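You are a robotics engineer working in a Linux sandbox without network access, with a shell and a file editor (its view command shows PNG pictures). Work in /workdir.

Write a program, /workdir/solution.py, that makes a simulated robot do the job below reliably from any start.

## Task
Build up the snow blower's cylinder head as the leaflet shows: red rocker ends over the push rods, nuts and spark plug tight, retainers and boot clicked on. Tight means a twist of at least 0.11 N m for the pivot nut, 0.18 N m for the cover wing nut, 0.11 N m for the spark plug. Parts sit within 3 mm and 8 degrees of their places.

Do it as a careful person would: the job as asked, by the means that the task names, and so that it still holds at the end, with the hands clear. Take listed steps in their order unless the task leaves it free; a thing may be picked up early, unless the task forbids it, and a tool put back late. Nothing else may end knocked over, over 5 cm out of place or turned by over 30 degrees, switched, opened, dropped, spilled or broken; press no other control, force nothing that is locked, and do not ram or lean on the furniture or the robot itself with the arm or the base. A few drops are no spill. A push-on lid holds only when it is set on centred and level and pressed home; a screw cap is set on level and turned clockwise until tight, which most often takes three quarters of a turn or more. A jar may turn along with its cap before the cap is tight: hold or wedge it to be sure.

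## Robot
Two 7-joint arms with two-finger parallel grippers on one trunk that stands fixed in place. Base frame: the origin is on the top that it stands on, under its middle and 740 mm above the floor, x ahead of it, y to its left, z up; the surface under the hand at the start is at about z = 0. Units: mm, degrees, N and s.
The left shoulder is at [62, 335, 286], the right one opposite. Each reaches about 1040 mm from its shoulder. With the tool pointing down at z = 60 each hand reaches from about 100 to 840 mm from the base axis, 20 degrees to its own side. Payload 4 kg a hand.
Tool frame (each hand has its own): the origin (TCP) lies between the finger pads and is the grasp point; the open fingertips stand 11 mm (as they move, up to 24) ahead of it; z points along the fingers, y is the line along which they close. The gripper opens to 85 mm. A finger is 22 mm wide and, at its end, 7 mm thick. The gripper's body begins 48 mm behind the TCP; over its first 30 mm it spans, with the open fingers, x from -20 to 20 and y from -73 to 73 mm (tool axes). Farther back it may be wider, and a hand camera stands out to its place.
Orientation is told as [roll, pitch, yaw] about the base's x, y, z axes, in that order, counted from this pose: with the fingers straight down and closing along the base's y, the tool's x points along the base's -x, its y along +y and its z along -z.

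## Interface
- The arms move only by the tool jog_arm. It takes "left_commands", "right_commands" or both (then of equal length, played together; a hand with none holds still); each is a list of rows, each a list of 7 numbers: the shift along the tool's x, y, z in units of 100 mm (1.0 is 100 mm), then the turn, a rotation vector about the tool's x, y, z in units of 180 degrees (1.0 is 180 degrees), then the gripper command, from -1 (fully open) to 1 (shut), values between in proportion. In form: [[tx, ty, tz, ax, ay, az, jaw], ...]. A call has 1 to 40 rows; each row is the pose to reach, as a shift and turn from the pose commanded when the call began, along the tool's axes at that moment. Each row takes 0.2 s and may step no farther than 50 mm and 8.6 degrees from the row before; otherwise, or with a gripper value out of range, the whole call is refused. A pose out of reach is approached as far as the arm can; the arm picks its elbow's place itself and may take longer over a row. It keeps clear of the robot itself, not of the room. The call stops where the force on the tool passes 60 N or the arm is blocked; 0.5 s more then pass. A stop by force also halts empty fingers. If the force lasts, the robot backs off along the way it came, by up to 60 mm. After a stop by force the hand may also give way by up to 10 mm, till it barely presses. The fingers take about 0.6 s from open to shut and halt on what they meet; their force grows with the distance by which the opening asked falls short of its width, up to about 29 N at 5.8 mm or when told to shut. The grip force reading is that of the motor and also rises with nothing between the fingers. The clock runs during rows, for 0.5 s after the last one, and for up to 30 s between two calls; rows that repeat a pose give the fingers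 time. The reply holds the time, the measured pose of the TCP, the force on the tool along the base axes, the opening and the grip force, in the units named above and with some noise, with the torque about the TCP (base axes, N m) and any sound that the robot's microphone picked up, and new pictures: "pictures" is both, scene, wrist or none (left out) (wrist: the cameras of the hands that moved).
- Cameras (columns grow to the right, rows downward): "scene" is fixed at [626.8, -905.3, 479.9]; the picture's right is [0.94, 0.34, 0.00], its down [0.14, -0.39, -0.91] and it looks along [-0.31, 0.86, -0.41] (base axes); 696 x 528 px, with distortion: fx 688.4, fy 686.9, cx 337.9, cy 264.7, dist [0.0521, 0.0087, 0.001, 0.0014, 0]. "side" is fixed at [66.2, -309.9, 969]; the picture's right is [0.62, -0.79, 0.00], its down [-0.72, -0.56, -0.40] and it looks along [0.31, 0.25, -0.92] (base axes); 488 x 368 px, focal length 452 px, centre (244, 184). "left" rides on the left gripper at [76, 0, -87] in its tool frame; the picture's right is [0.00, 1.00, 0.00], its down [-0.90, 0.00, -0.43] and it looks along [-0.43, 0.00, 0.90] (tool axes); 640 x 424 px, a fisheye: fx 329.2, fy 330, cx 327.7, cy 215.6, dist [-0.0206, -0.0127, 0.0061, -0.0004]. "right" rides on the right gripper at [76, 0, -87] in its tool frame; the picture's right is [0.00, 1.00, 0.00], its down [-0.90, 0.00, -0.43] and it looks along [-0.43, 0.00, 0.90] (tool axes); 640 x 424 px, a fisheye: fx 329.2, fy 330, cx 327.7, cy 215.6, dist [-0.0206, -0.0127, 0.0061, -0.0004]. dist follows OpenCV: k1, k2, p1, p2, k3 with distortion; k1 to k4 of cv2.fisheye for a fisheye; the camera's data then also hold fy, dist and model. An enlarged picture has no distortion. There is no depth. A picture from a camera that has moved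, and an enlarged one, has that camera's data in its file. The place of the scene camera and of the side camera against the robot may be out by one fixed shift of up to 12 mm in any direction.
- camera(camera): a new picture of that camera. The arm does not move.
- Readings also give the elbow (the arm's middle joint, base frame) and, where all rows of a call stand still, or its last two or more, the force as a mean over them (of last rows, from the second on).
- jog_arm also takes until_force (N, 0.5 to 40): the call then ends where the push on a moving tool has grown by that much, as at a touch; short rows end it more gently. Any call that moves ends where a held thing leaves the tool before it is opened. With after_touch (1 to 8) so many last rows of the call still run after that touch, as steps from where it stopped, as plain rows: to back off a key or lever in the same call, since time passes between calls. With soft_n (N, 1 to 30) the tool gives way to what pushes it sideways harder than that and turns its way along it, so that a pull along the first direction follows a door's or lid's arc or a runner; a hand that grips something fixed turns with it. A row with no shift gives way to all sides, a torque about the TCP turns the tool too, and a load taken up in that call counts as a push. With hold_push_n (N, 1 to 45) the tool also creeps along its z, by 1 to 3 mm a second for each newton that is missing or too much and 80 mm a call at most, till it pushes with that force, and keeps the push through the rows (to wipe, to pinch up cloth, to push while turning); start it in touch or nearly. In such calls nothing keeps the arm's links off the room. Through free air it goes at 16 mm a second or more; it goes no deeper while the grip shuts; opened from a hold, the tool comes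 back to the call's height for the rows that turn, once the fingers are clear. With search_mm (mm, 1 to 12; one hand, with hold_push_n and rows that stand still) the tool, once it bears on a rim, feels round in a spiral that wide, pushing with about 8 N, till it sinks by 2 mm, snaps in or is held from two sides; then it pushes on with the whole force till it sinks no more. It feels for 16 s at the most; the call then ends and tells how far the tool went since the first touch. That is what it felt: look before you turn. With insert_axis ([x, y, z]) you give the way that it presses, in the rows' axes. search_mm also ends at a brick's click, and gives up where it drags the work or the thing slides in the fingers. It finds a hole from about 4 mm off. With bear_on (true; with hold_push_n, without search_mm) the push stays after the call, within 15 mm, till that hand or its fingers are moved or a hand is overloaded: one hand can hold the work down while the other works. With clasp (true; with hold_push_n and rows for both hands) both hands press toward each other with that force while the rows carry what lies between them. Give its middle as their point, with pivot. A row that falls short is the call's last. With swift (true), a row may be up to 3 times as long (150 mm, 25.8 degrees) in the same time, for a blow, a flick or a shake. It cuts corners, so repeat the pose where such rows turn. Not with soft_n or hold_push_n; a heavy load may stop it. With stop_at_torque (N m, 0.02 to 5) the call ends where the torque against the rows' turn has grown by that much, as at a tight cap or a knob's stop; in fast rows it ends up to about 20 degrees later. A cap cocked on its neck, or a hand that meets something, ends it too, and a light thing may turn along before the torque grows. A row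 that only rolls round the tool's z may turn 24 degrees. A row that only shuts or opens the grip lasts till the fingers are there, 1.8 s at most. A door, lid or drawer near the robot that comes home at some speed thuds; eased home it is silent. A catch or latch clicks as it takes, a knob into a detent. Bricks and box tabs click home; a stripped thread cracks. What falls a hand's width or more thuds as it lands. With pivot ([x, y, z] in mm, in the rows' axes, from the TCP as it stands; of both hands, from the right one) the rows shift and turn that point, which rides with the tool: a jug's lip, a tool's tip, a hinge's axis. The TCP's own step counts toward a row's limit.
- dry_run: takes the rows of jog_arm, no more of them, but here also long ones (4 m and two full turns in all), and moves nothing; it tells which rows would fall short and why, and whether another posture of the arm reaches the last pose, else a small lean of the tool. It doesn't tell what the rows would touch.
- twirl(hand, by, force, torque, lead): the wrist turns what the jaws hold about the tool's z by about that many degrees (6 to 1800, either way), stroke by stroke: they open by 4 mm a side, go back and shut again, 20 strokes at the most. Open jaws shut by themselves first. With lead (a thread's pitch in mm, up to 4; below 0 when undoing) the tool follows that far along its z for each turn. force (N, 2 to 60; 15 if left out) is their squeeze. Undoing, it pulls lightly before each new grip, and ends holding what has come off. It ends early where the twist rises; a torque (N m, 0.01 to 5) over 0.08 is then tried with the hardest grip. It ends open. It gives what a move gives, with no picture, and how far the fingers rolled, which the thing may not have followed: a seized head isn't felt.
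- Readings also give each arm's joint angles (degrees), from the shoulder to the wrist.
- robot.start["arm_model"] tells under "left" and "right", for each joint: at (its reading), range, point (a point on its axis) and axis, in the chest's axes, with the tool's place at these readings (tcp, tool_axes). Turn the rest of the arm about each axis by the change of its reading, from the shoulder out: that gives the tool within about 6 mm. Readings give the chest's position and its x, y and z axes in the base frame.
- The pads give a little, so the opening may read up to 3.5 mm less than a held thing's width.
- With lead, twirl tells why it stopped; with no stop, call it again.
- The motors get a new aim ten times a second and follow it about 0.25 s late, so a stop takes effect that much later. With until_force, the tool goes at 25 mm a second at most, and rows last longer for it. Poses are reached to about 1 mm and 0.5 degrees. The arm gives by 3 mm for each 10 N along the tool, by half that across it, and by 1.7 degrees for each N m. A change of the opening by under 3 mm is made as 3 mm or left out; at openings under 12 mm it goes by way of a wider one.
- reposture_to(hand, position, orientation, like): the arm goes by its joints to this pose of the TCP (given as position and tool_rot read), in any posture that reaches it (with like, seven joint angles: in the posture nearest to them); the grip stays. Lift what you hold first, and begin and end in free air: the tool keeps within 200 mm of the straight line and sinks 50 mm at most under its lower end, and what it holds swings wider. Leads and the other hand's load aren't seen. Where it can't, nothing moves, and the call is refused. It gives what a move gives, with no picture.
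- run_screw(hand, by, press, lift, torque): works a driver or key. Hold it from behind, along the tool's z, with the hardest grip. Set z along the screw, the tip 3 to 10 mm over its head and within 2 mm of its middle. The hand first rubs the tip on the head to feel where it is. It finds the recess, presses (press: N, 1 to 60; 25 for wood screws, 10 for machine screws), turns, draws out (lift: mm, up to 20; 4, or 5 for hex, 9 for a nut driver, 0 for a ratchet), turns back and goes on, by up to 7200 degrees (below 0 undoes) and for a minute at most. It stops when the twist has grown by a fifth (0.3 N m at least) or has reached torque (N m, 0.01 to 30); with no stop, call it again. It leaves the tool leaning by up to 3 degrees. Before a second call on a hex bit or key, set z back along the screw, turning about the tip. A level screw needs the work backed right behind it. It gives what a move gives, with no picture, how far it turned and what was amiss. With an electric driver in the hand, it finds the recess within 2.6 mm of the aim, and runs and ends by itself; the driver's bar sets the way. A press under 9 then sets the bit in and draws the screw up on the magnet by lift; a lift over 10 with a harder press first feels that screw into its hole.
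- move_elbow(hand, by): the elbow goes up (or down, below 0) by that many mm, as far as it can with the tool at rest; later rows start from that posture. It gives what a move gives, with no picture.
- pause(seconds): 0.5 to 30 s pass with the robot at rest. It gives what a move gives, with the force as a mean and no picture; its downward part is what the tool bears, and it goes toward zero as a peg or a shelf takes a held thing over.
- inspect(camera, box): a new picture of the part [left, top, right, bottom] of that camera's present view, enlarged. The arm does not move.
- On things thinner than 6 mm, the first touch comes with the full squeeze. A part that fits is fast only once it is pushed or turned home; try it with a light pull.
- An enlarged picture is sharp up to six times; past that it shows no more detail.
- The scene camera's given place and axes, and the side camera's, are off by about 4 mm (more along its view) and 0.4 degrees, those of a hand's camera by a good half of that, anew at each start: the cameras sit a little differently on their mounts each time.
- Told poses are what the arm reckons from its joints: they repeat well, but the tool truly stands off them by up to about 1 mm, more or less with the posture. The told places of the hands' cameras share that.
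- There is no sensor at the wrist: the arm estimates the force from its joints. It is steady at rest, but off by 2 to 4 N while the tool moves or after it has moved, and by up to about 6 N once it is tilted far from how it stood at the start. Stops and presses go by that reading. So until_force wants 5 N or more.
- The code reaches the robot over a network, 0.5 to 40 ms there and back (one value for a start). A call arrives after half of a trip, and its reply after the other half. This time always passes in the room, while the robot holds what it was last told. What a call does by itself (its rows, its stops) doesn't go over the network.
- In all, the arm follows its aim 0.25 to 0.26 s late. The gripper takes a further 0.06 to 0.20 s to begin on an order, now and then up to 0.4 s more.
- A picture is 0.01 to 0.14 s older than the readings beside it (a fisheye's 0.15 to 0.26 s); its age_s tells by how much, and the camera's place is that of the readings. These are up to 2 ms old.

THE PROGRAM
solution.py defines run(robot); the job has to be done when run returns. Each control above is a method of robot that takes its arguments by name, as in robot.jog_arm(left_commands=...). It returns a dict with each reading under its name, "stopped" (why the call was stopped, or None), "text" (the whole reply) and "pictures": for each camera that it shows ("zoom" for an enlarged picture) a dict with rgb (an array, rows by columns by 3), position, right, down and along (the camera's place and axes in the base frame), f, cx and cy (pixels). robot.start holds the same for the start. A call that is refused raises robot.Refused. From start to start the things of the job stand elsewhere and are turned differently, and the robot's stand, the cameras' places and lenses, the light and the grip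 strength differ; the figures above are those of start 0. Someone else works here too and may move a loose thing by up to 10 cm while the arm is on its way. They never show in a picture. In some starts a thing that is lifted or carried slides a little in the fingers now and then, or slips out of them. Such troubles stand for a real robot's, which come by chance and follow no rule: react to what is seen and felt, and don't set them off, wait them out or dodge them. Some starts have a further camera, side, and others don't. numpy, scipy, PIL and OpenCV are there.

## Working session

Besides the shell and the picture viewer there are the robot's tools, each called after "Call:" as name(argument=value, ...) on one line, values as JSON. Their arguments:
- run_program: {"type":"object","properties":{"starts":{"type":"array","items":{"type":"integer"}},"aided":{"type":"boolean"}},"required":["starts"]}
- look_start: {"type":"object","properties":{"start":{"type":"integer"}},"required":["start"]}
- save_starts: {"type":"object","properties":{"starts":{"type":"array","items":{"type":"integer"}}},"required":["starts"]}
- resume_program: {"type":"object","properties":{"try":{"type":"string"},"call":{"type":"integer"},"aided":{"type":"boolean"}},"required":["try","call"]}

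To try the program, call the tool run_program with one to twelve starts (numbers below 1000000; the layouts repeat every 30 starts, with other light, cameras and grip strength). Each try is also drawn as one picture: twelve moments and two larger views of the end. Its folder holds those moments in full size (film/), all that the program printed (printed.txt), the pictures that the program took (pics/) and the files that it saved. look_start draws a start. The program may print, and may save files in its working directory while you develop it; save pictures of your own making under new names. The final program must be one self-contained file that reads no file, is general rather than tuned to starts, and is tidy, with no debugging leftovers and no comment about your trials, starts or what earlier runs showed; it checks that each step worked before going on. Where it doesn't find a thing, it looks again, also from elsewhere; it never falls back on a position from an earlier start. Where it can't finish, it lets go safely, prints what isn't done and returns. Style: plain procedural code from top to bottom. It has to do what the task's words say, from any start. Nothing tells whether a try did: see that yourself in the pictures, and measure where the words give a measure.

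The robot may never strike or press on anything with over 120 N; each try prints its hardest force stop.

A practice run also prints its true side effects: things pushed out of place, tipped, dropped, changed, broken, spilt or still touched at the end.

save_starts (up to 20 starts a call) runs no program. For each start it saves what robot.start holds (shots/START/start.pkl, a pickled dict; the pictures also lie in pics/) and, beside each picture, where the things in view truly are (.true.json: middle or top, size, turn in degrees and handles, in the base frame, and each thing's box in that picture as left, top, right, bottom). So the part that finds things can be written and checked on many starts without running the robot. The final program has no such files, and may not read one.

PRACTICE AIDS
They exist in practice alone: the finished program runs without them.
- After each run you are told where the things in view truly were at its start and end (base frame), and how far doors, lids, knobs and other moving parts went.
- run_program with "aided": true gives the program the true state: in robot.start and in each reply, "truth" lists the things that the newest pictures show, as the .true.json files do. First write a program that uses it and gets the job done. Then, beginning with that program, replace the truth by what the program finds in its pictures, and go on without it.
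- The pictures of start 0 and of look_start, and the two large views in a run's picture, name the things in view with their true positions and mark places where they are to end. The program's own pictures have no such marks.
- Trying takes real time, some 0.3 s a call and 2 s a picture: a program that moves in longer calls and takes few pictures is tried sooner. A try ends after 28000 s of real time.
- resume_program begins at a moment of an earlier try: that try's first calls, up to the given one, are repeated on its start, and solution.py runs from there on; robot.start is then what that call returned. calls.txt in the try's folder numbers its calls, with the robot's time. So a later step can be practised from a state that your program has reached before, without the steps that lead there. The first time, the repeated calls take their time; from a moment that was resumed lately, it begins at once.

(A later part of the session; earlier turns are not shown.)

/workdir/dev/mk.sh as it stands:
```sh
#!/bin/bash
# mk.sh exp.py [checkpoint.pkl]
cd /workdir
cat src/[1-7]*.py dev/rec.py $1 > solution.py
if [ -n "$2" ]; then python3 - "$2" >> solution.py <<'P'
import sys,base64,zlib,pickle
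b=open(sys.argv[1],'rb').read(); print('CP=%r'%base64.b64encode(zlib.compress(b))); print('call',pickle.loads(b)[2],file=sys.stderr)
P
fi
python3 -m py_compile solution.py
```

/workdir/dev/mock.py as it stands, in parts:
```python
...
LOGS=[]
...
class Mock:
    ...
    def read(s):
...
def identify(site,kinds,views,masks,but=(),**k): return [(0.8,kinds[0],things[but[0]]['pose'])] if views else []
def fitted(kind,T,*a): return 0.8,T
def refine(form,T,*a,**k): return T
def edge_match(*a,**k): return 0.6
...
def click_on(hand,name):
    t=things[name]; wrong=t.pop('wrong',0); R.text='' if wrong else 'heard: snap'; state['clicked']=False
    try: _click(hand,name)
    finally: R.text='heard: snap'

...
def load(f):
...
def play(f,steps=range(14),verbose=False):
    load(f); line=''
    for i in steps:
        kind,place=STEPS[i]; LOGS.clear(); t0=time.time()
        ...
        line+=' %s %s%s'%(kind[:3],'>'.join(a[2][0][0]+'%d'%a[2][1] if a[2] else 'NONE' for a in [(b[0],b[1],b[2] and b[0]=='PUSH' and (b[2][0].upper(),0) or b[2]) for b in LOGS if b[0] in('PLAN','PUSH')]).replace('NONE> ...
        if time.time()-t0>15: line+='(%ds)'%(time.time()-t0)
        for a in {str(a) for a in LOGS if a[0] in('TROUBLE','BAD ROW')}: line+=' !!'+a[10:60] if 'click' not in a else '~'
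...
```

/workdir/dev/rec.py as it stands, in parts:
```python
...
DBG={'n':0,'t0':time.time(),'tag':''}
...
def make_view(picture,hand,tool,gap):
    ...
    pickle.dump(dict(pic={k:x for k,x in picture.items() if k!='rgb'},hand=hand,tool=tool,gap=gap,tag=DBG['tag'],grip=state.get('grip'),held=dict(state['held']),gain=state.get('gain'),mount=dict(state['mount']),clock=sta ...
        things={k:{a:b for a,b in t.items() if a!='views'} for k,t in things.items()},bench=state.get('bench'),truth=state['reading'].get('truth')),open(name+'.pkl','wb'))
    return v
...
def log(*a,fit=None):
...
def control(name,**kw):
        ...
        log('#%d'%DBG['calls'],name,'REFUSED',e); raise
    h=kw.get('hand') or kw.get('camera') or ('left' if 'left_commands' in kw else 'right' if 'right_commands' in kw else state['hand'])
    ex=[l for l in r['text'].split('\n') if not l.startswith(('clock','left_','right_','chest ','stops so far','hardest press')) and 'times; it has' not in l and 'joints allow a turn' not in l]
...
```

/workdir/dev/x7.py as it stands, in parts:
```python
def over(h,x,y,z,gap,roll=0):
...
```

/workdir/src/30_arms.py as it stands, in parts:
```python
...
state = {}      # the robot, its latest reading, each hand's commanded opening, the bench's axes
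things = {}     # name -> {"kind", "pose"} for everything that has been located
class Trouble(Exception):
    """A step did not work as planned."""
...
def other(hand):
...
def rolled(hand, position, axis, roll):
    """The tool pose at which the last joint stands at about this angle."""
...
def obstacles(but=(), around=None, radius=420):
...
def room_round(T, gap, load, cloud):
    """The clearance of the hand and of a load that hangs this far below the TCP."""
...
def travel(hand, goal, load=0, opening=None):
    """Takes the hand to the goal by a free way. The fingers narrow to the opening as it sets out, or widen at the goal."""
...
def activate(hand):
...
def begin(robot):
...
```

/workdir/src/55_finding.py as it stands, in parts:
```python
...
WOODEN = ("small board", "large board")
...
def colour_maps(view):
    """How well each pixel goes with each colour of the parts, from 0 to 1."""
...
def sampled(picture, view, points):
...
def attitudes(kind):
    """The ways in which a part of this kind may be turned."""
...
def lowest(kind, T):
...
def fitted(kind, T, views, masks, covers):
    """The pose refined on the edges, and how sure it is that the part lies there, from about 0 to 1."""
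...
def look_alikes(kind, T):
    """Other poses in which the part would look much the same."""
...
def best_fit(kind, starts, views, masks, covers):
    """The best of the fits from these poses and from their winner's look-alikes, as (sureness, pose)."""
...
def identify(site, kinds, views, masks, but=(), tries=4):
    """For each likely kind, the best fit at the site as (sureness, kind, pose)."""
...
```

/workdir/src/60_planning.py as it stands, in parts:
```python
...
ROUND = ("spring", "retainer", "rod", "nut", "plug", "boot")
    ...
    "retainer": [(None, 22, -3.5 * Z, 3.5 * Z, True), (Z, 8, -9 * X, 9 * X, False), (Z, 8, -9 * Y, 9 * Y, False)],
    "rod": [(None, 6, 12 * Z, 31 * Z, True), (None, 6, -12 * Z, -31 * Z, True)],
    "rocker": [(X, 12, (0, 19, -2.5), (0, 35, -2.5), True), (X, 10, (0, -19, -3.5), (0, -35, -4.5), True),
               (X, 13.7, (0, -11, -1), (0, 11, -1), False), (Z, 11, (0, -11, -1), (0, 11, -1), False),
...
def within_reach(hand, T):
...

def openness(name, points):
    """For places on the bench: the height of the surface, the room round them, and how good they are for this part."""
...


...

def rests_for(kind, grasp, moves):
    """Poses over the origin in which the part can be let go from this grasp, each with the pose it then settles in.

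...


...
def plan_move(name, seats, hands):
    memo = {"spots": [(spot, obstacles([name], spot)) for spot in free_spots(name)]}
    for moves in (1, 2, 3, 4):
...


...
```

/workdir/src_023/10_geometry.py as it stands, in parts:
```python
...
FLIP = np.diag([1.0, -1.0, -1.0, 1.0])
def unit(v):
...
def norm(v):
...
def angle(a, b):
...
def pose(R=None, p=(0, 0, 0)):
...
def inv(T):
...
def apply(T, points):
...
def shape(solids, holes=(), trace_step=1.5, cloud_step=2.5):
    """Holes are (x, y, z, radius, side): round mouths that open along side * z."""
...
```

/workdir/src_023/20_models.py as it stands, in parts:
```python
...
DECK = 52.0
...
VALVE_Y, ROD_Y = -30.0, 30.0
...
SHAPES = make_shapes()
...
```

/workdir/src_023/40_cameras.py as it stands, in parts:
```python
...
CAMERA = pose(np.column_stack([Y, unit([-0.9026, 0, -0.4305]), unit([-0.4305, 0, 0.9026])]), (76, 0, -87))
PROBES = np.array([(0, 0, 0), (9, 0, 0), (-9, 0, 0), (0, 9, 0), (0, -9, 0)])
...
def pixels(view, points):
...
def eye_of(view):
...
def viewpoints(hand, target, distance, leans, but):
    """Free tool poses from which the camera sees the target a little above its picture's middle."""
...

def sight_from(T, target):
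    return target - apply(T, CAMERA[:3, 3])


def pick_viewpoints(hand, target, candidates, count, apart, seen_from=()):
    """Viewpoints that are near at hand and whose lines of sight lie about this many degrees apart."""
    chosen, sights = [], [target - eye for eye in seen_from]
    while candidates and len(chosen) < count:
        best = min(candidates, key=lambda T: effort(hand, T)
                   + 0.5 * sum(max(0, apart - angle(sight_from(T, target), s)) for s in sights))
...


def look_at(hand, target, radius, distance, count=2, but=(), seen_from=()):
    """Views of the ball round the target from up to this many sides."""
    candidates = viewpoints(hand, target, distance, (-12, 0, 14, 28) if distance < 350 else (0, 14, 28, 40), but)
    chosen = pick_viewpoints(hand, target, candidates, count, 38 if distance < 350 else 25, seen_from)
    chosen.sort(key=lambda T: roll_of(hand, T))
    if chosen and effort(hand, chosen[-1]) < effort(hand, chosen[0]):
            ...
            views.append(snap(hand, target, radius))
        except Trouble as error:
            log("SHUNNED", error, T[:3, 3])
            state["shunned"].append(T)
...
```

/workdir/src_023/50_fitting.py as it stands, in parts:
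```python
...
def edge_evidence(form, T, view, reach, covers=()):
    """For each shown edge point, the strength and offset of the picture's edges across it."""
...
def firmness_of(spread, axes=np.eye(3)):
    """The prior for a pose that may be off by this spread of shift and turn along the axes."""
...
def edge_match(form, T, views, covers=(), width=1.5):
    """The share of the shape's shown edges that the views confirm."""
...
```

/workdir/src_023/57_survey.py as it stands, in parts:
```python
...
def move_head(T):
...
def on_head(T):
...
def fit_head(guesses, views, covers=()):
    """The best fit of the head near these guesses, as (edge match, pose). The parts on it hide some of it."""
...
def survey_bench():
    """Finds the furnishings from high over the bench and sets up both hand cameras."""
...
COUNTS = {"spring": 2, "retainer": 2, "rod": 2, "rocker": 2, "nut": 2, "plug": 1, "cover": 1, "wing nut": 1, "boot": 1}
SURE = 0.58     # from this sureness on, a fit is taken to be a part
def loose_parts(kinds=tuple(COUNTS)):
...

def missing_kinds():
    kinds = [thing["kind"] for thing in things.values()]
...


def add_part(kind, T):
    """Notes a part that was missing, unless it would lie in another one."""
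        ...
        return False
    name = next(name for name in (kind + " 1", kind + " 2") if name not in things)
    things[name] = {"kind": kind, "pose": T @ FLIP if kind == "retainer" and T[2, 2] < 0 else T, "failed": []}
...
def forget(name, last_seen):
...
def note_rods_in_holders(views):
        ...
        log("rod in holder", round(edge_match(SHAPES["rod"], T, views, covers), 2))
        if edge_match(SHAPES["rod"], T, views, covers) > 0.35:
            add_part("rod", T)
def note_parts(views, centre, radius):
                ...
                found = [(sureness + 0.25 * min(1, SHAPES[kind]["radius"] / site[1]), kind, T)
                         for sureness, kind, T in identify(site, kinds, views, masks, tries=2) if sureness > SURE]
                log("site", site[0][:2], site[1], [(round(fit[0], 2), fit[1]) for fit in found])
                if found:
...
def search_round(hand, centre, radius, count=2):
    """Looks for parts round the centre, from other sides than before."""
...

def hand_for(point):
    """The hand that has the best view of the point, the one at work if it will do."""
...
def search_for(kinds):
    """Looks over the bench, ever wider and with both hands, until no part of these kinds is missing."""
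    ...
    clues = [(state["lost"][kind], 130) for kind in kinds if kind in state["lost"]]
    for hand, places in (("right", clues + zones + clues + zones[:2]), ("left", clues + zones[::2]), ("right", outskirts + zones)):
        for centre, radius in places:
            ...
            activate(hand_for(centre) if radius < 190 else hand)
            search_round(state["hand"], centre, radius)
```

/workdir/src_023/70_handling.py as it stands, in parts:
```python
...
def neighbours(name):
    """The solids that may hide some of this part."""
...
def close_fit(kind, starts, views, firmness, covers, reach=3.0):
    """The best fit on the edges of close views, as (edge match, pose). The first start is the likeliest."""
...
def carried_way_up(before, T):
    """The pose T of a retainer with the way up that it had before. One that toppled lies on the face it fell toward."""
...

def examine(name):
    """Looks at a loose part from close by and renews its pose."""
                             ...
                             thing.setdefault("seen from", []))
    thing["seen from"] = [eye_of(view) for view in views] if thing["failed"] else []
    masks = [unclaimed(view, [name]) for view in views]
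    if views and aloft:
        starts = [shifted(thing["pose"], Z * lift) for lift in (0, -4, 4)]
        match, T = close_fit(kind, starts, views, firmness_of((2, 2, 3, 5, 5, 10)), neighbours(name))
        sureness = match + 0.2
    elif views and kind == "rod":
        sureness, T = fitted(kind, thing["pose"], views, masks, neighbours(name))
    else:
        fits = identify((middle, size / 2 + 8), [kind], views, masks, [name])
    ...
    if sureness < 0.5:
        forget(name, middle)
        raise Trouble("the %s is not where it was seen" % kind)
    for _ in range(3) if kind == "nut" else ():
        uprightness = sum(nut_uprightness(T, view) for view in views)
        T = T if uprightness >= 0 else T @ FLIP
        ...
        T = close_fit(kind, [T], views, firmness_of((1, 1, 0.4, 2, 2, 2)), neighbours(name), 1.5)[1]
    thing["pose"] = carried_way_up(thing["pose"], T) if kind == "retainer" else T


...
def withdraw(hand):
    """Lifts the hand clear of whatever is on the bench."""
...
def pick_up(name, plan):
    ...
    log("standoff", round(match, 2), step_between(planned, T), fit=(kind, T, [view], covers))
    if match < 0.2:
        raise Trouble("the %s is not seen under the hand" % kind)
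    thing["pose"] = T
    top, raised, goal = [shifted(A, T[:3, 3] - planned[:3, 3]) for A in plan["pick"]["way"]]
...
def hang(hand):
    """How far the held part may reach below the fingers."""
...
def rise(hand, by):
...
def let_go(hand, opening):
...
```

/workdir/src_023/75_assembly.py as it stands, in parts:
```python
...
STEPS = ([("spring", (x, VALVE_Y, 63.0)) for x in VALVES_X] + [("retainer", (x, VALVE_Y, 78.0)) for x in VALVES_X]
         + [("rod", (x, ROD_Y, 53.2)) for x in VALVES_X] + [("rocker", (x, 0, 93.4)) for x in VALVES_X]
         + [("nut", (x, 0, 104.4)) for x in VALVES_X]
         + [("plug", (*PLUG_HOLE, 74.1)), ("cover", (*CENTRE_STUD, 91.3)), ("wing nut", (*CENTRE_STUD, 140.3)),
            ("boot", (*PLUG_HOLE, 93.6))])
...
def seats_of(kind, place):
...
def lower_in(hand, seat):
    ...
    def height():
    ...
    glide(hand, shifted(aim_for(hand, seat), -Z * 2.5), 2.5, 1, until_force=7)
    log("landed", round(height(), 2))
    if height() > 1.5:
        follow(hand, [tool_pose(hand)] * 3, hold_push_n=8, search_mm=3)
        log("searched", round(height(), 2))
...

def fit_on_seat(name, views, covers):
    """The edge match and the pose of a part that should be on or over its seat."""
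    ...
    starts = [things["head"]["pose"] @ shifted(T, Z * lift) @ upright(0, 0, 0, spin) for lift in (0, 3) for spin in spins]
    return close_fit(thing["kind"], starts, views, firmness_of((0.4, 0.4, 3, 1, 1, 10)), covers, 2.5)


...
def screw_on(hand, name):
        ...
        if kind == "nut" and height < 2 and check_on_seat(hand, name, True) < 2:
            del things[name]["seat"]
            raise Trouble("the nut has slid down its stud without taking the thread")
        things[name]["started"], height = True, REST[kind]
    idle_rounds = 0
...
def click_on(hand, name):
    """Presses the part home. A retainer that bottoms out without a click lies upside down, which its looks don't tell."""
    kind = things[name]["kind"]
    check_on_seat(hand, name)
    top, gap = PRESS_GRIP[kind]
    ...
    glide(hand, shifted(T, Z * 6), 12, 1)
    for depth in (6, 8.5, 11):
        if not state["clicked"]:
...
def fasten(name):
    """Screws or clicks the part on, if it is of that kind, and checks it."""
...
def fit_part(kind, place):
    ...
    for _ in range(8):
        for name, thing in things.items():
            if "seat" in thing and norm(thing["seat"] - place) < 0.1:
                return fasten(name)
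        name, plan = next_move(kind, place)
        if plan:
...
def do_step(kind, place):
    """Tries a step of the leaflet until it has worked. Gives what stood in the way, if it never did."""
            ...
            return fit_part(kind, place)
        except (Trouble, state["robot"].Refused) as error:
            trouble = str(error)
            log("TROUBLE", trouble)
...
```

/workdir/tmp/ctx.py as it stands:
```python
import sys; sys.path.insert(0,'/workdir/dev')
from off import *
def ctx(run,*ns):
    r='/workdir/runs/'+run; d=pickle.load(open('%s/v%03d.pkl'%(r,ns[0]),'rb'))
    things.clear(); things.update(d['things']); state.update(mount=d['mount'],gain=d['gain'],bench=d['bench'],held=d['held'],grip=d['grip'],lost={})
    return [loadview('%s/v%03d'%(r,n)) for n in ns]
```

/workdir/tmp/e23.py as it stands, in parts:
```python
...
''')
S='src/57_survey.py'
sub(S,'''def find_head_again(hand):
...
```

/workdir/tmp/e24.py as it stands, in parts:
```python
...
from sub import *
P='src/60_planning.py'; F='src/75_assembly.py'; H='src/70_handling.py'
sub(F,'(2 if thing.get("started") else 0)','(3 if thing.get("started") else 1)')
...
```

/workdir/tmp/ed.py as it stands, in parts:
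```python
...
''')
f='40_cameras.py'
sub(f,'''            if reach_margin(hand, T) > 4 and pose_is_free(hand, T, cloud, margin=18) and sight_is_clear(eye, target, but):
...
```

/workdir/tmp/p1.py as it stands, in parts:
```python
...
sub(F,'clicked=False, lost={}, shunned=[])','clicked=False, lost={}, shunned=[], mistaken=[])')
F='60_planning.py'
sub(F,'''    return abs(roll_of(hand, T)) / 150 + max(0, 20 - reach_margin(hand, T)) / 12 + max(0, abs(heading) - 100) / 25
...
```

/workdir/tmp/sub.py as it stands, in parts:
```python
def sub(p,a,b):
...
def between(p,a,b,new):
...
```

```bash
cd /workdir/tmp; cat > p3.py <<'EOF'
from sub import *
F='40_cameras.py'
between(F,'def sight_from','def pick_viewpoints','''def sight_from(T, target):
    return target - apply(T, CAMERA[:3, 3])


def widest_angle(sights):
    return max([angle(a, b) for a in sights for b in sights], default=0)


''')
between(F,'''    candidates = viewpoints(hand, target, distance, (-12''','''    chosen.sort(''','''    candidates = []
    for leans in ((-12, 0, 14, 28), (-38, -26, 48)) if distance < 350 else ((0, 14, 28, 40),):
        candidates += viewpoints(hand, target, distance, leans, but)
        chosen = pick_viewpoints(hand, target, candidates, count, 38 if distance < 350 else 25, seen_from)
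        if widest_angle([sight_from(T, target) for T in chosen] + [target - eye for eye in seen_from]) > 28:
            break
''')
sub(F,'''        except Trouble as error:
''','''        except (Trouble, state["robot"].Refused) as error:
''')
F='70_handling.py'
between(F,'def examine(name)','''    thing["seen from"] = [''','''def spun_level(T):
    """The same pose of a round part, with its x axis level."""
    x = np.cross(Z, T[:3, 2])
    return T if norm(x) < 0.15 else pose(np.column_stack([unit(x), np.cross(T[:3, 2], unit(x)), T[:3, 2]]), T[:3, 3])


def examine(name):
    """Looks at a loose part from close by and renews its pose."""
    thing = things[name]
    kind, size, middle = thing["kind"], SHAPES[thing["kind"]]["radius"], thing["pose"][:3, 3]
    views, aloft = [], lowest(kind, thing["pose"]) > 18
    for hand in (hand_for(middle), other(hand_for(middle))):
        if widest_angle([middle - eye_of(view) for view in views]) < 20:
            activate(hand)
            views += look_at(hand, middle, max(35, 1.2 * size + (16 if kind == "rod" else 8)), 180 + size, 2,
                             [name, "head"] if aloft else [name], thing.setdefault("seen from", []))
''')
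sub(F,'''        sureness, T = fitted(kind, thing["pose"], views, masks, neighbours(name))
''','''        sureness, T = best_fit(kind, [thing["pose"]], views, masks, neighbours(name))
''')
sub(F,'''        forget(name, middle)
        raise Trouble("the %s is not where it was seen" % kind)
''','''        forget(name, middle)
        state["mistaken"].append((kind, middle))
        raise Trouble("the %s is not where it was seen" % kind)
''')
sub(F,'''    thing["pose"] = carried_way_up(thing["pose"], T) if kind == "retainer" else T
''','''    T = carried_way_up(thing["pose"], T) if kind == "retainer" else T
    thing["pose"] = spun_level(T) if kind in ROUND and kind != "plug" else T
''')
sub(F,'''    if match < 0.2:
        raise Trouble("the %s is not seen under the hand" % kind)
''','''    if match < 0.2 or norm((T - planned)[:3, 3]) > 1.5 + len(thing["failed"]):
        raise Trouble("the %s is not seen where it should be under the hand" % kind)
''')
F='57_survey.py'
between(F,'def add_part','''    name = next(''','''def is_plausible(kind, T):
    """Whether the part could lie there: not in another part or the leaflet, nor where close looks have twice denied it."""
    x, y, _ = apply(inv(things["leaflet"]["pose"]), T[:3, 3])
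    return ((abs(x) > 216 or y < -3) and all(norm(things[name]["pose"][:3, 3] - T[:3, 3]) > 9 for name in loose_parts())
            and sum(denied == kind and norm(place - T[:3, 3]) < 30 for denied, place in state["mistaken"]) < 2)


def add_part(kind, T):
    """Notes a part that was missing. Tells whether it did."""
    if kind not in missing_kinds() or not is_plausible(kind, T):
        return False
''')
sub(F,'''        if edge_match(SHAPES["rod"], T, views, covers) > 0.35:''','''        if edge_match(SHAPES["rod"], T, views, covers) > 0.5:''')
sub(F,'''identify(site, kinds, views, masks, tries=2) if sureness > SURE]''','''identify(site, kinds, views, masks, tries=2)
                         if sureness > SURE and is_plausible(kind, T)]''')
sub(F,'''            search_round(state["hand"], centre, radius)
''','''            search_round(state["hand"], centre, radius)
    state["mistaken"] = []
''')
F='60_planning.py'
sub(F,'''    "rod": [(None, 6, 12 * Z, 31 * Z, True), (None, 6, -12 * Z, -31 * Z, True)],
''','''    "rod": [(None, 6, 12 * Z, 31 * Z, True), (None, 6, -12 * Z, -31 * Z, True), (None, 6, -10 * Z, 10 * Z, False),
            (Z, 66.4, -2 * X, 2 * X, False)],
''')
between(F,'def openness','def rests_for','''def openness(name, points, overhang=False):
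    """For places on the bench: the height of the surface, the room round them, and how good they are for this part.

    With overhang, only places just inside a board's edge count, where a lying rod's end can be taken at a slant."""
    cloud = obstacles([name])
    level, room = np.zeros(len(points)), cKDTree(cloud[cloud[:, 2] > 14, :2]).query(points[:, :2])[0]
    beyond = np.min([(np.abs(apply(inv(things[board]["pose"]), points)[:, :2]) - SHAPES[board]["corners"][:, :2].max(axis=0))
                     .max(axis=1) for board in WOODEN], axis=0)
    level[beyond < 0] = 11.8
    room = room * (np.abs(beyond + 12) < 2) if overhang else np.minimum(room, np.where(beyond < 0, -2.2 * beyond, beyond + 5))
    low_parts = [thing["pose"][:2, 3] for other_name, thing in things.items() if other_name not in (name, *WOODEN)]
    room = np.minimum(room, cKDTree(low_parts).query(points[:, :2])[0] - 10)
    tall = cKDTree(cloud[cloud[:, 2] > 85, :2]).query(points[:, :2])[0]
    return level, room, np.minimum(room, 65) + np.minimum(tall, 170) / 4


def free_spots(name, overhang=False):
    """Open, level places on the bench or the boards where the part can be set down, the best first."""
    step = 4 if overhang else 20
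    grid = apply(state["bench"], [(x, y, 0) for x in range(-130, 620, step) for y in range(-190, 130, step)])
    grid[:, 2], room, merit = openness(name, grid, overhang)
    spots = []
    for i in np.argsort(np.linalg.norm(grid - things[name]["pose"][:3, 3], axis=1) / 15 - merit):
        if room[i] > max(34, SHAPES[things[name]["kind"]]["radius"] + 8) and all(norm(grid[i] - spot) > 70 for spot in spots):
            spots.append(grid[i])
    return spots[:7]


''')
sub(F,'''for spot in free_spots(name)]}''','''for spot in free_spots(name, things[name]["kind"] == "rod")]}''')
F='75_assembly.py'
sub(F,'''    log("landed", round(height(), 2))
''','''    log("landed", round(height(), 2))
    things[state["held"][hand]]["sank"] = height() < 0.15
''')
sub(F,'''    """Presses the part home. A retainer that bottoms out without a click lies upside down, which its looks don't tell."""
    kind = things[name]["kind"]
''','''    """Presses the part home. A retainer's looks don't tell its way up: one that sinks deep or twice fails to click is turned over."""
    thing, kind = things[name], things[name]["kind"]
''')
sub(F,'for depth in (6, 8.5, 11):','for depth in (6, 8, 10):')
sub(F,'''            del things[name]["seat"]
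            things[name]["pose"] = things[name]["pose"] @ FLIP
''','''            del thing["seat"]
            thing["jammed"] = not (thing["sank"] or thing.get("jammed"))
            thing["pose"] = thing["pose"] @ (np.eye(4) if thing["jammed"] else FLIP)
''')
sub(F,'''    return close_fit(thing["kind"], starts, views, firmness_of((0.4, 0.4, 3, 1, 1, 10)), covers, 2.5)
''','''    match, T = close_fit(thing["kind"], starts, views, firmness_of((0.4, 0.4, 3, 1, 1, 10)), covers, 2.5)
    return match * (thing["kind"] != "rocker" or shows_red_end(T, views)), T
''')
sub(F,'''def fit_on_seat(''','''def shows_red_end(T, views):
    cap = apply(T, (0, ROD_Y, 6) + PROBES[None] / 4)
    log("red", [round(float(sampled(colour_maps(view)["red"], view, cap).mean()), 2) for view in views])
    return any(sampled(colour_maps(view)["red"], view, cap).mean() > 0.25 for view in views)


def fit_on_seat(''')
EOF
python3 p3.py
cat > tr.py <<'EOF'
from ctx import *
import re,glob
for run in sorted(glob.glob('/workdir/runs/02[23]_*')):
    L=open(run+'/log.txt').read().split('\n'); out=[]
    for i,l in enumerate(L):
        if l.startswith('on seat rocker'):
            m=[m for m in L[:i][::-1] if 'inspect ->' in m][0]; n=int(re.search(r'v(\d+)',m).group(1))
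            V=ctx(run.split('/')[-1],n); d=pickle.load(open(V[0]['file']+'.pkl','rb')); T=d['fit'][1]
            cap=apply(T,(0,ROD_Y,6)+PROBES[None]/4); out.append((n,round(float(sampled(colour_maps(V[0])['red'],V[0],cap).mean()),2)))
    print(run[-11:],out)
EOF
python3 tr.py; grep -n "inspect" ../runs/023_start65/log.txt | sed -n 56,80p | tr '\n' ' '; grep -i "rod" ../runs/023_start65/printed.txt | head
```

```text
022_start32 [(82, 1.0), (90, 0.94)]
022_start33 [(75, 1.0), (83, 0.98)]
022_start35 []
022_start37 [(79, 1.0), (87, 1.0)]
022_start38 []
022_start39 [(75, 1.0), (83, 1.0)]
022_start44 [(83, 1.0), (95, 1.0)]
022_start47 [(79, 0.98), (87, 0.97)]
022_start49 [(79, 0.99), (91, 0.99)]
022_start54 [(79, 1.0), (87, 1.0)]
022_start55 [(79, 1.0), (87, 1.0)]
022_start59 [(85, 0.99), (93, 1.0)]
023_start61 [(90, 1.0)]
023_start65 []
023_start67 [(79, 1.0), (87, 1.0)]
023_start68 []
023_start70 [(75, 0.98), (95, 1.0)]
023_start71 []
023_start72 []
023_start79 [(101, 1.0), (114, 0.99)]
023_start81 [(111, 0.93), (119, 0.0)]
023_start83 [(83, 0.99), (91, 1.0)]
023_start86 [(104, 1.0), (116, 1.0)]
023_start88 [(119, 1.0), (135, 1.0)]
292:#181 inspect -> v056 4 rod 294:#183 inspect -> v057 4 rod 298:#185 inspect -> v058 4 rod 312:#195 inspect -> v059 4 rod 314:#197 inspect -> v060 4 rod 323:#201 inspect -> v061 4 rod 325:#203 inspect -> v062 4 rod 331:#205 inspect -> v063 4 rod 333:#207 inspect -> v064 4 rod 339:#209 inspect -> v065 4 rod 341:#211 inspect -> v066 4 rod 350:#216 inspect -> v067 4 rod 352:#218 inspect -> v068 4 rod 361:#223 inspect -> v069 4 rod 363:#225 inspect -> v070 4 rod 375:#231 inspect -> v071 4 rod 377:#233 inspect -> v072 4 rod 384:#235 inspect -> v073 4 rod 389:#239 inspect -> v074 4 rod 395:#241 inspect -> v075 4 rod 397:#243 inspect -> v076 4 rod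 405:#245 inspect -> v077 4 rod 407:#247 inspect -> v078 4 rod 414:#251 inspect -> v079 4 rod 416:#253 inspect -> v080 4 rod Not finished: the rod is not where it was seen. Still to be fitted: rod, rocker, rocker, nut, nut, plug, cover, wing nut, boot.
```

```bash
cd /workdir/tmp; cat mont.py; python3 - <<'EOF'
from ctx import *
V=ctx('023_start65',59,60,65,66,81,82)
ims=[v['rgb'][:,:,::-1] for v in V]
print([i.shape for i in ims])
ims=[cv2.resize(i,(520,int(520*i.shape[0]/i.shape[1]))) for i in ims]
H=max(i.shape[0] for i in ims); ims=[cv2.copyMakeBorder(i,0,H-i.shape[0],0,0,0) for i in ims]
cv2.imwrite('m.png',np.vstack([np.hstack(ims[:3]),np.hstack(ims[3:])]))
EOF
```

```text
import sys, cv2, numpy as np
def mont(files, out, cols=3, scale=1.0, labels=None):
    ims=[cv2.imread(f) if isinstance(f,str) else f for f in files]
    ims=[cv2.resize(i,None,fx=scale,fy=scale,interpolation=cv2.INTER_AREA if scale<1 else cv2.INTER_CUBIC) if scale!=1 else i.copy() for i in ims]
    h=max(i.shape[0] for i in ims); w=max(i.shape[1] for i in ims)
    rows=(len(ims)+cols-1)//cols
    M=np.zeros((rows*h,cols*w,3),np.uint8)
    for k,i in enumerate(ims):
        if labels: cv2.putText(i,str(labels[k]),(4,16),0,0.55,(0,0,0),3); cv2.putText(i,str(labels[k]),(4,16),0,0.55,(0,255,255),1)
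        M[(k//cols)*h:(k//cols)*h+i.shape[0],(k%cols)*w:(k%cols)*w+i.shape[1]]=i
    cv2.imwrite(out,M)
if __name__=='__main__':
    import os
    mont(sys.argv[4:],sys.argv[1],int(sys.argv[2]),float(sys.argv[3]),[os.path.basename(f)[:-4] for f in sys.argv[4:]])
[(640, 640, 3), (640, 640, 3), (640, 640, 3), (640, 640, 3), (640, 640, 3), (640, 640, 3)]
```

View /workdir/tmp/m.png

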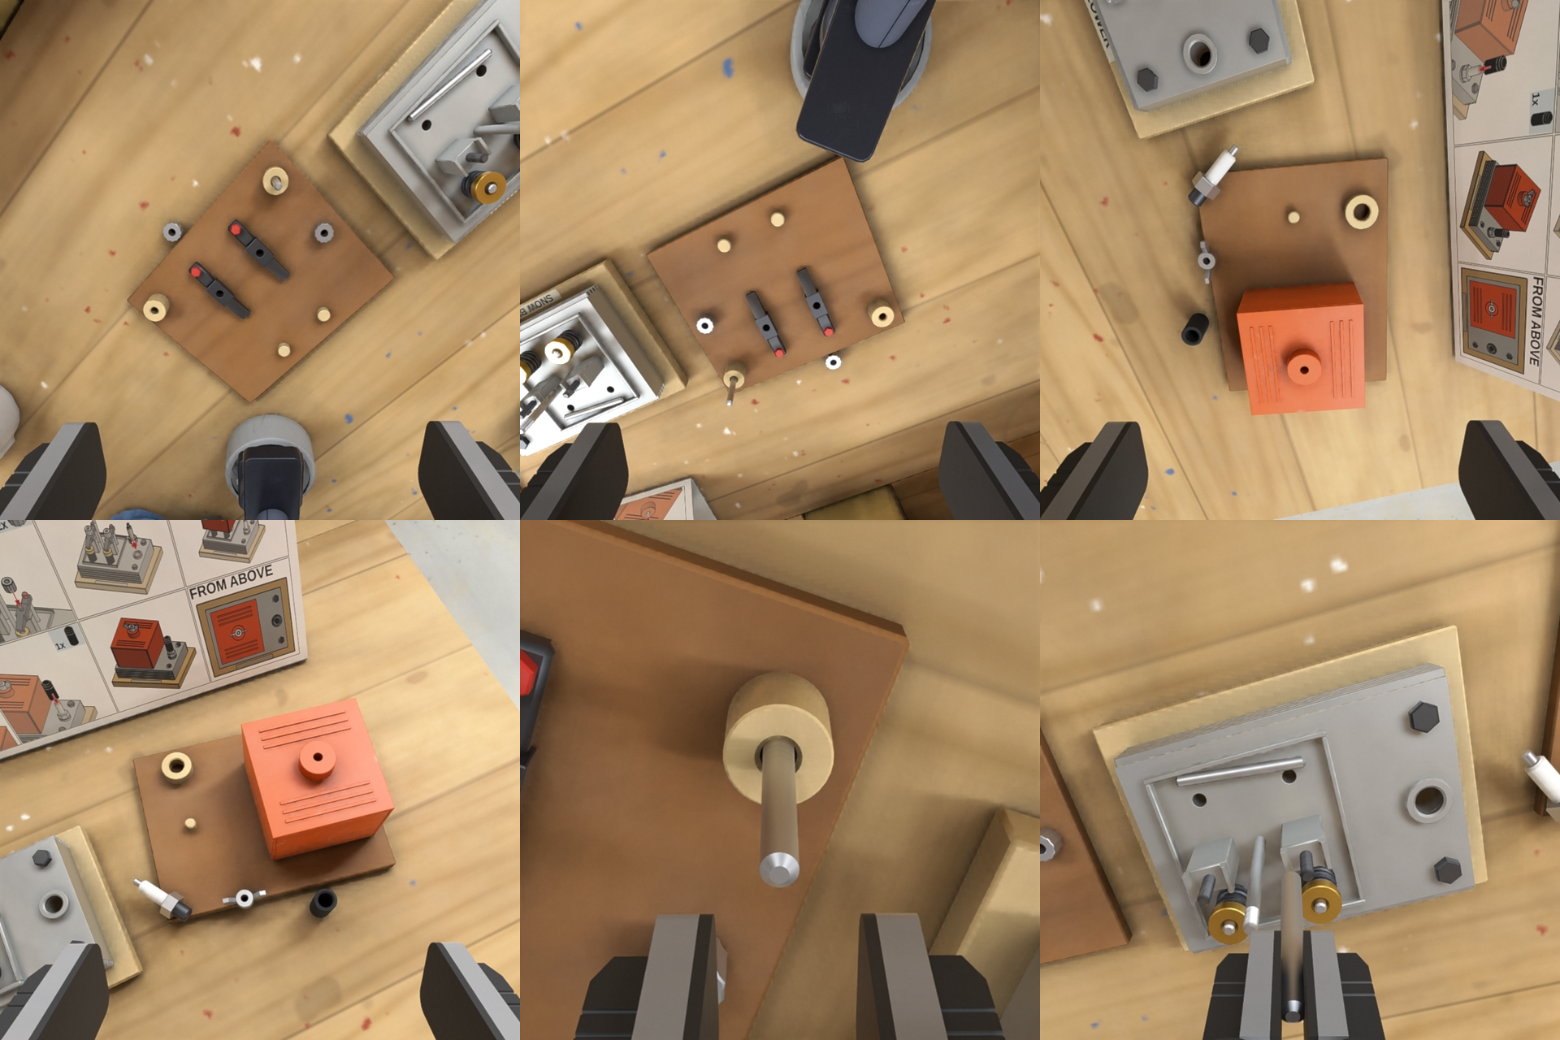

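```bash
cd /workdir/tmp; cat > p4.py <<'EOF'
from sub import *
F='57_survey.py'
sub(F,'''def hand_for(point):''','''def direction_bins(across):
    return np.round(np.arctan2(across[:, 1], across[:, 0]) / np.pi * 8).astype(int) % 8


def stray_edges(view, known):
    """For eight directions, how near each pixel lies to such an edge that the known (shape, pose) pairs don't account for."""
    dx, dy = [cv2.Sobel(np.log(view["smooth"] + 20), -1, *order, scale=0.25) for order in ((1, 0), (0, 1))]
    slopes = [np.linalg.norm(dx * np.cos(a) + dy * np.sin(a), axis=2) for a in np.arange(8) * np.pi / 8]
    slopes = np.float32([np.maximum(0, slopes[i] - 1.5 * slopes[i - 4]) for i in range(8)])
    maps = slopes ** 2 / (slopes ** 2 + 0.12 ** 2)
    for form, T in known:
        edges = edge_evidence(form, T, view, 1, [(other_form["solids"], P) for other_form, P in known if P is not T])
        for (u, v), i in zip(pixels(view, edges["points"]).round().astype(int).tolist(), direction_bins(edges["across"])):
            for j in (i - 1, i, i - 7):
                cv2.circle(maps[j], (u, v), 5, 0, -1)
    maps = np.array([cv2.GaussianBlur(cv2.dilate(layer, np.ones((7, 7), np.uint8)), (0, 0), 2) for layer in maps])
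    return maps - 0.7 * np.array([cv2.blur(layer, (41, 41)) for layer in maps])


def resting_places(kind, R, cloud):
    """Where on the head's cloud of points a part that is turned by R (in the head's axes) comes to rest, in steps of 3 mm."""
    tops = np.zeros((101, 101))
    np.maximum.at(tops, tuple(np.round(cloud[:, :2] / 3).astype(int).T + 50), cloud[:, 2])
    points = SHAPES[kind]["cloud"] @ R.T
    points = points[np.argsort(points[:, 2])]
    cells, lowest_in_cell = np.unique(np.round(0.8 * points[:, :2] / 3).astype(int), axis=0, return_index=True)
    heights = np.max([tops[17 + i:84 + i, 25 + j:76 + j] - z for (i, j), z in zip(cells, points[lowest_in_cell, 2])], axis=0)
    return np.dstack([*np.mgrid[-99:100:3, -75:76:3], heights]).reshape(-1, 3)


def poses_on_head(kind, views, known):
    """The poses on the head at which a part's outline meets the most stray edges, the best first."""
    head, form = things["head"]["pose"], SHAPES[kind]
    cloud = np.concatenate([apply(on_head(T), other_form["cloud"]) for other_form, T in known])
    maps, found = [stray_edges(view, known) for view in views], []
    for R in attitudes(kind):
        places, T = apply(head, resting_places(kind, R, cloud)), head @ pose(R, DECK * Z)
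        scores = np.zeros(len(places))
        for view, layers in zip(views, maps):
            edges = edge_evidence(form, T, view, 1)
            some = slice(None, None, len(edges["points"]) // 40 + 1)
            u, v = np.clip(pixels(view, places[:, None] + edges["points"][some] - T[:3, 3]).round().astype(int),
                           0, np.array(layers.shape[:0:-1]) - 1).transpose(2, 0, 1)
            scores += layers[direction_bins(edges["across"][some]), v, u].mean(axis=1)
        found.append((scores.max(), pose(T, places[scores.argmax()])))
    return [T for _, T in sorted(found, key=lambda entry: -entry[0])]


def note_parts_on_head(views, kinds):
    """Notes missing parts that have dropped on the head, where colours tell too little."""
    for kind in set(kinds) & set(missing_kinds()) - {"cover"}:
        known = [(SHAPES[thing["kind"]], thing["pose"]) for name, thing in things.items() if name == "head" or "seat" in thing]
        covers = [(form["solids"], T) for form, T in known]
        seats = [things["head"]["pose"] @ pose(None, place) for step, place in STEPS if step == kind and not seated_at(place)]
        starts = poses_on_head(kind, views, known)[:16] + seats + [T for seat in seats for T in look_alikes(kind, seat)]
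        fits = [close_fit(kind, [T], views, firmness_of((3, 3, 3, 10, 10, 10)), covers) for T in starts]
        T = max(fits, key=lambda fit: fit[0])[1]
        fits += [close_fit(kind, [P], views, firmness_of((3, 3, 3, 10, 10, 10)), covers) for P in look_alikes(kind, T)]
        match, T = max(fits, key=lambda fit: fit[0])
        log("on head", kind, np.round([fit[0] for fit in fits], 2), on_head(T)[:3, 3], fit=(kind, T, views, covers))
        if match > 0.45:
            add_part(kind, T)


def search_head(kinds):
    middle = things["head"]["pose"][:3, 3]
    activate(hand_for(middle))
    views = look_at(state["hand"], middle + 60 * Z, 115, 280, 3, list(things), state.get("head seen from", ()))
    state["head seen from"] = [eye_of(view) for view in views[:1]]
    if views:
        match, T = fit_head([things["head"]["pose"]], views)
        if match > 0.25:
            move_head(T)
            note_parts_on_head(views, kinds)


def hand_for(point):''')
sub(F,'''def missing_kinds():''','''def seated_at(place):
    return next((name for name, thing in things.items() if "seat" in thing and norm(thing["seat"] - place) < 0.1), None)


def missing_kinds():''')
between(F,'''    for hand, places in (("right", clues''','''    state["mistaken"] = []''','''    for hand, places in (("right", clues + zones), ("right", clues + zones[:2]), ("left", clues + zones[::2]),
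                         ("right", outskirts + zones)):
        for centre, radius in places:
            if set(kinds) & set(missing_kinds()):
                activate(hand_for(centre) if radius < 190 else hand)
                search_round(state["hand"], centre, radius)
        if not set(kinds) & set(missing_kinds()):
            return
        if clues or len(places) > 3:
            search_head(kinds)
''')
F='75_assembly.py'
sub(F,'''        for name, thing in things.items():
            if "seat" in thing and norm(thing["seat"] - place) < 0.1:
                return fasten(name)
''','''        if seated_at(place):
            return fasten(seated_at(place))
''')
F='70_handling.py'
sub(F,'''for lift in (0, -4, 4)]
''','''for lift in (0, -4, 4)] + look_alikes(kind, thing["pose"])
''')
EOF
python3 p4.py
cat > th.py <<'EOF'
from ctx import *
V=ctx('023_start65',59,60)
for k in sys.argv[1:]:
    for n in list(things):
        if things[n]['kind']==k and 'seat' not in things[n]: del things[n]
    state['mistaken']=[]
    t=time.time(); note_parts_on_head(V,[k]); print(time.time()-t)
EOF
export OMP_NUM_THREADS=1; python3 th.py rod nut rocker plug "wing nut" boot
```

```text
on head rod [0.67 0.67 0.53 0.54 0.54 0.54 0.42 0.49 0.54 0.   0.31 0.   0.   0.   0.31 0.   0.21 0.27 0.46 0.52 0.61 0.63 0.64 0.61] [-23.03  38.76  55.16]
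found rod 1 [ 364.64 -126.83   55.16] [-0.64  0.77  0.01]
2.9619333744049072
on head nut [0.   0.   0.39 0.   0.47 0.   0.   0.   0.   0.61 0.   0.   0.   0.   0.   0.   0.37 0.32] [ -2.55 -12.98 108.52]
found nut 1 [ 342.93 -178.07  108.52] [ 0.67 -0.34  0.66]
1.3571832180023193
on head rocker [0.   0.42 0.59 0.   0.   0.   0.55 0.   0.   0.44 0.39 0.48 0.   0.   0.   0.4  0.18 0.19 0.26 0.23 0.25 0.25 0.25 0.21 0.39 0.2  0.2  0.2  0.21 0.22 0.22 0.22 0.47 0.34 0.43 0.55 0.47 0.49 0.42] [ -8.5  -24.94 145.44]
found rocker 1 [ 330.3  -182.41  145.44] [1.   0.   0.03]
11.252775192260742
on head plug [0.   0.29 0.   0.45 0.35 0.   0.   0.   0.4  0.   0.   0.   0.   0.   0.   0.   0.   0.   0.   0.5  0.49] [ 27.28 -11.79 106.64]
found plug 1 [ 365.02 -198.15  106.64] [-0.44  0.68 -0.58]
4.360209226608276
on head wing nut [0.   0.46 0.   0.52 0.   0.   0.   0.32 0.51 0.   0.47 0.52 0.   0.75 0.51 0.   0.2  0.39 0.32] [  2.79 -75.02  35.59]
found wing nut 1 [ 303.21 -226.02   35.59] [ 0.11 -0.56 -0.82]
7.804476022720337
on head boot [0.52 0.42 0.15 0.   0.31 0.32 0.   0.   0.   0.56 0.45 0.   0.   0.35 0.   0.   0.   0.   0.37] [ 12.59  -5.12 118.95]
found boot 1 [ 359.23 -183.09  118.95] [ 0.1  -0.99  0.11]
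2.0520830154418945
```

```bash
cd /workdir/dev; export OMP_NUM_THREADS=1; cat > allmock.sh <<'EOF'
#!/bin/bash
cd /workdir/dev; export OMP_NUM_THREADS=1; mkdir -p ../tmp/mock
for k in ${@:-$(seq 0 29)}; do echo $k; done | xargs -P2 -I{} sh -c 'timeout 500 python3 -u mock.py worlds/{} > ../tmp/mock/{}.txt 2>&1 || echo "{} TIMEOUT" >> ../tmp/mock/{}.txt'
EOF
cat > showmock.sh <<'EOF'
#!/bin/bash
cd /workdir/tmp/mock; for k in ${@:-$(seq 0 29)}; do [ -f $k.txt ] && cat $k.txt; done | sed -E 's/ (spr|ret|rod|roc|nut|plu|cov|win|boo) ([rl])1 / \2 /g; s/ (spr|ret|rod|roc|nut|plu|cov|win|boo) ([rl])1 / \2 /g' | cut -c1-330
EOF
chmod +x showmock.sh
python3 - <<'EOF'
s=open('mock.py').read()
s=s.replace("def fitted(kind,T,*a): return 0.8,T","def fitted(kind,T,*a): return 0.8,T\ndef best_fit(kind,s,*a): return 0.8,s[0]")
s=s.replace("""        if time.time()-t0>15""","""        line+='S'*sum(a[0]=='SWING' for a in LOGS)
        if time.time()-t0>15""")
s=s.replace("""    t=things[name]; wrong=t.pop('wrong',0);""","""    t=things[name]; wrong=t.pop('wrong',0); t['sank']=bool(wrong);""")
open('mock.py','w').write(s)
EOF
time ./allmock.sh 1 8; ./showmock.sh
```

```text
1  l l l ret l2>l1>l3>r2>r1(17s)~ r r roc r2>r1 r nut r3>l2>l1[84] nut l1[84] plu r3>r2>r1[296] r win r1[296] boo r2>r1 t 1098 pics 186 unw 15 elbow 199 {}
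8  r r ret r2>l1>l3>l2>l1~ ret r1>r3>r2>l1~ r r r r nut r2>r1[84] nut r1[80] plu r3>l2>r1[296](50s) r win r1[296] boo r2>r1 t 1220 pics 196 unw 14 elbow 167 {}
real	1m48.953s
user	2m51.028s
sys	0m0.923s
```

```bash
cd /workdir/dev; cat > drop.py <<'EOF'
def run(robot):
    import traceback
    begin(robot); rng=np.random.default_rng(int(abs(robot.start['left_position'][0]*10+robot.start['right_position'][1]*100)))
    try:
        survey_bench(); search_for(list(COUNTS))
        n=rng.choice([0,1,1,2])
        for i in [(),(0,),(0,1,4)][n]: do_step(*STEPS[i])
        kinds=list(rng.permutation(['spring','retainer','rod','rod','rocker','rocker','nut','plug','wing nut','boot']))
        for kind in kinds:
            if time.time()-DBG['t0']>1250: break
            if not loose_parts([kind]): continue
            try:
                name=loose_parts([kind])[0]; DBG['tag']='pick'
                place=[p for k,p in STEPS if k==kind][-1]
                plan=plan_move(name,seats_of(kind,place),[state['hand'],other(state['hand'])])
                if not plan: continue
                pick_up(name,plan); hand=plan['hand']
                at=apply(things['head']['pose'],(rng.uniform(-60,60),rng.choice([-1,1])*rng.uniform(10,40),125+hang(hand)))
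                cloud=obstacles([name]); T=None
                for up in (0,20,45):
                    for roll in (0,60,-60):
                        A=rolled(hand,at+Z*up,-Z,roll)
                        if T is None and within_reach(hand,A) and room_round(A,45,hang(hand),cloud)>4: T=A
                if T is None: T=rolled(hand,at+Z*60,-Z,0)
                travel(hand,T,hang(hand)); let_go(hand,45); forget(name,at); rise(hand,60)
                DBG['tag']='drop '+kind; log('DROP',kind,at)
                middle=things['head']['pose'][:3,3]
                views=look_at(hand,middle+60*Z,115,280,3,list(things))
                log('TRUTH',[(t['name'],t.get('middle')) for t in state['reading'].get('truth',[]) if isinstance(t,dict)])
            except Trouble as e:
                log('TROUBLE',e)
                if state['held'][state['hand']]: break
                withdraw(state['hand'])
    except Exception: log(traceback.format_exc()); traceback.print_exc()
EOF
python3 - <<'EOF'
s=open('rec.py').read()
s=s.replace("truth=state['reading'].get('truth'))","truth=DBG.get('truth'))").replace("    h=kw.get('hand') or","    if r.get('truth'): DBG['truth']=r['truth']\n    h=kw.get('hand') or")
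open('rec.py','w').write(s)
EOF
sed -i "s/log('TRUTH',.*/log('TRUTH',str(DBG.get('truth'))[:3000])/" drop.py; ./mk.sh dev/drop.py; cp -r /workdir/src /workdir/tmp/src_bg; (nohup ./allmock.sh 0 2 3 4 5 6 7 9 10 11 12 13 14 15 16 17 18 19 20 21 22 23 24 25 26 27 28 29 >/dev/null 2>&1 &)
```

```text
(no output)
```

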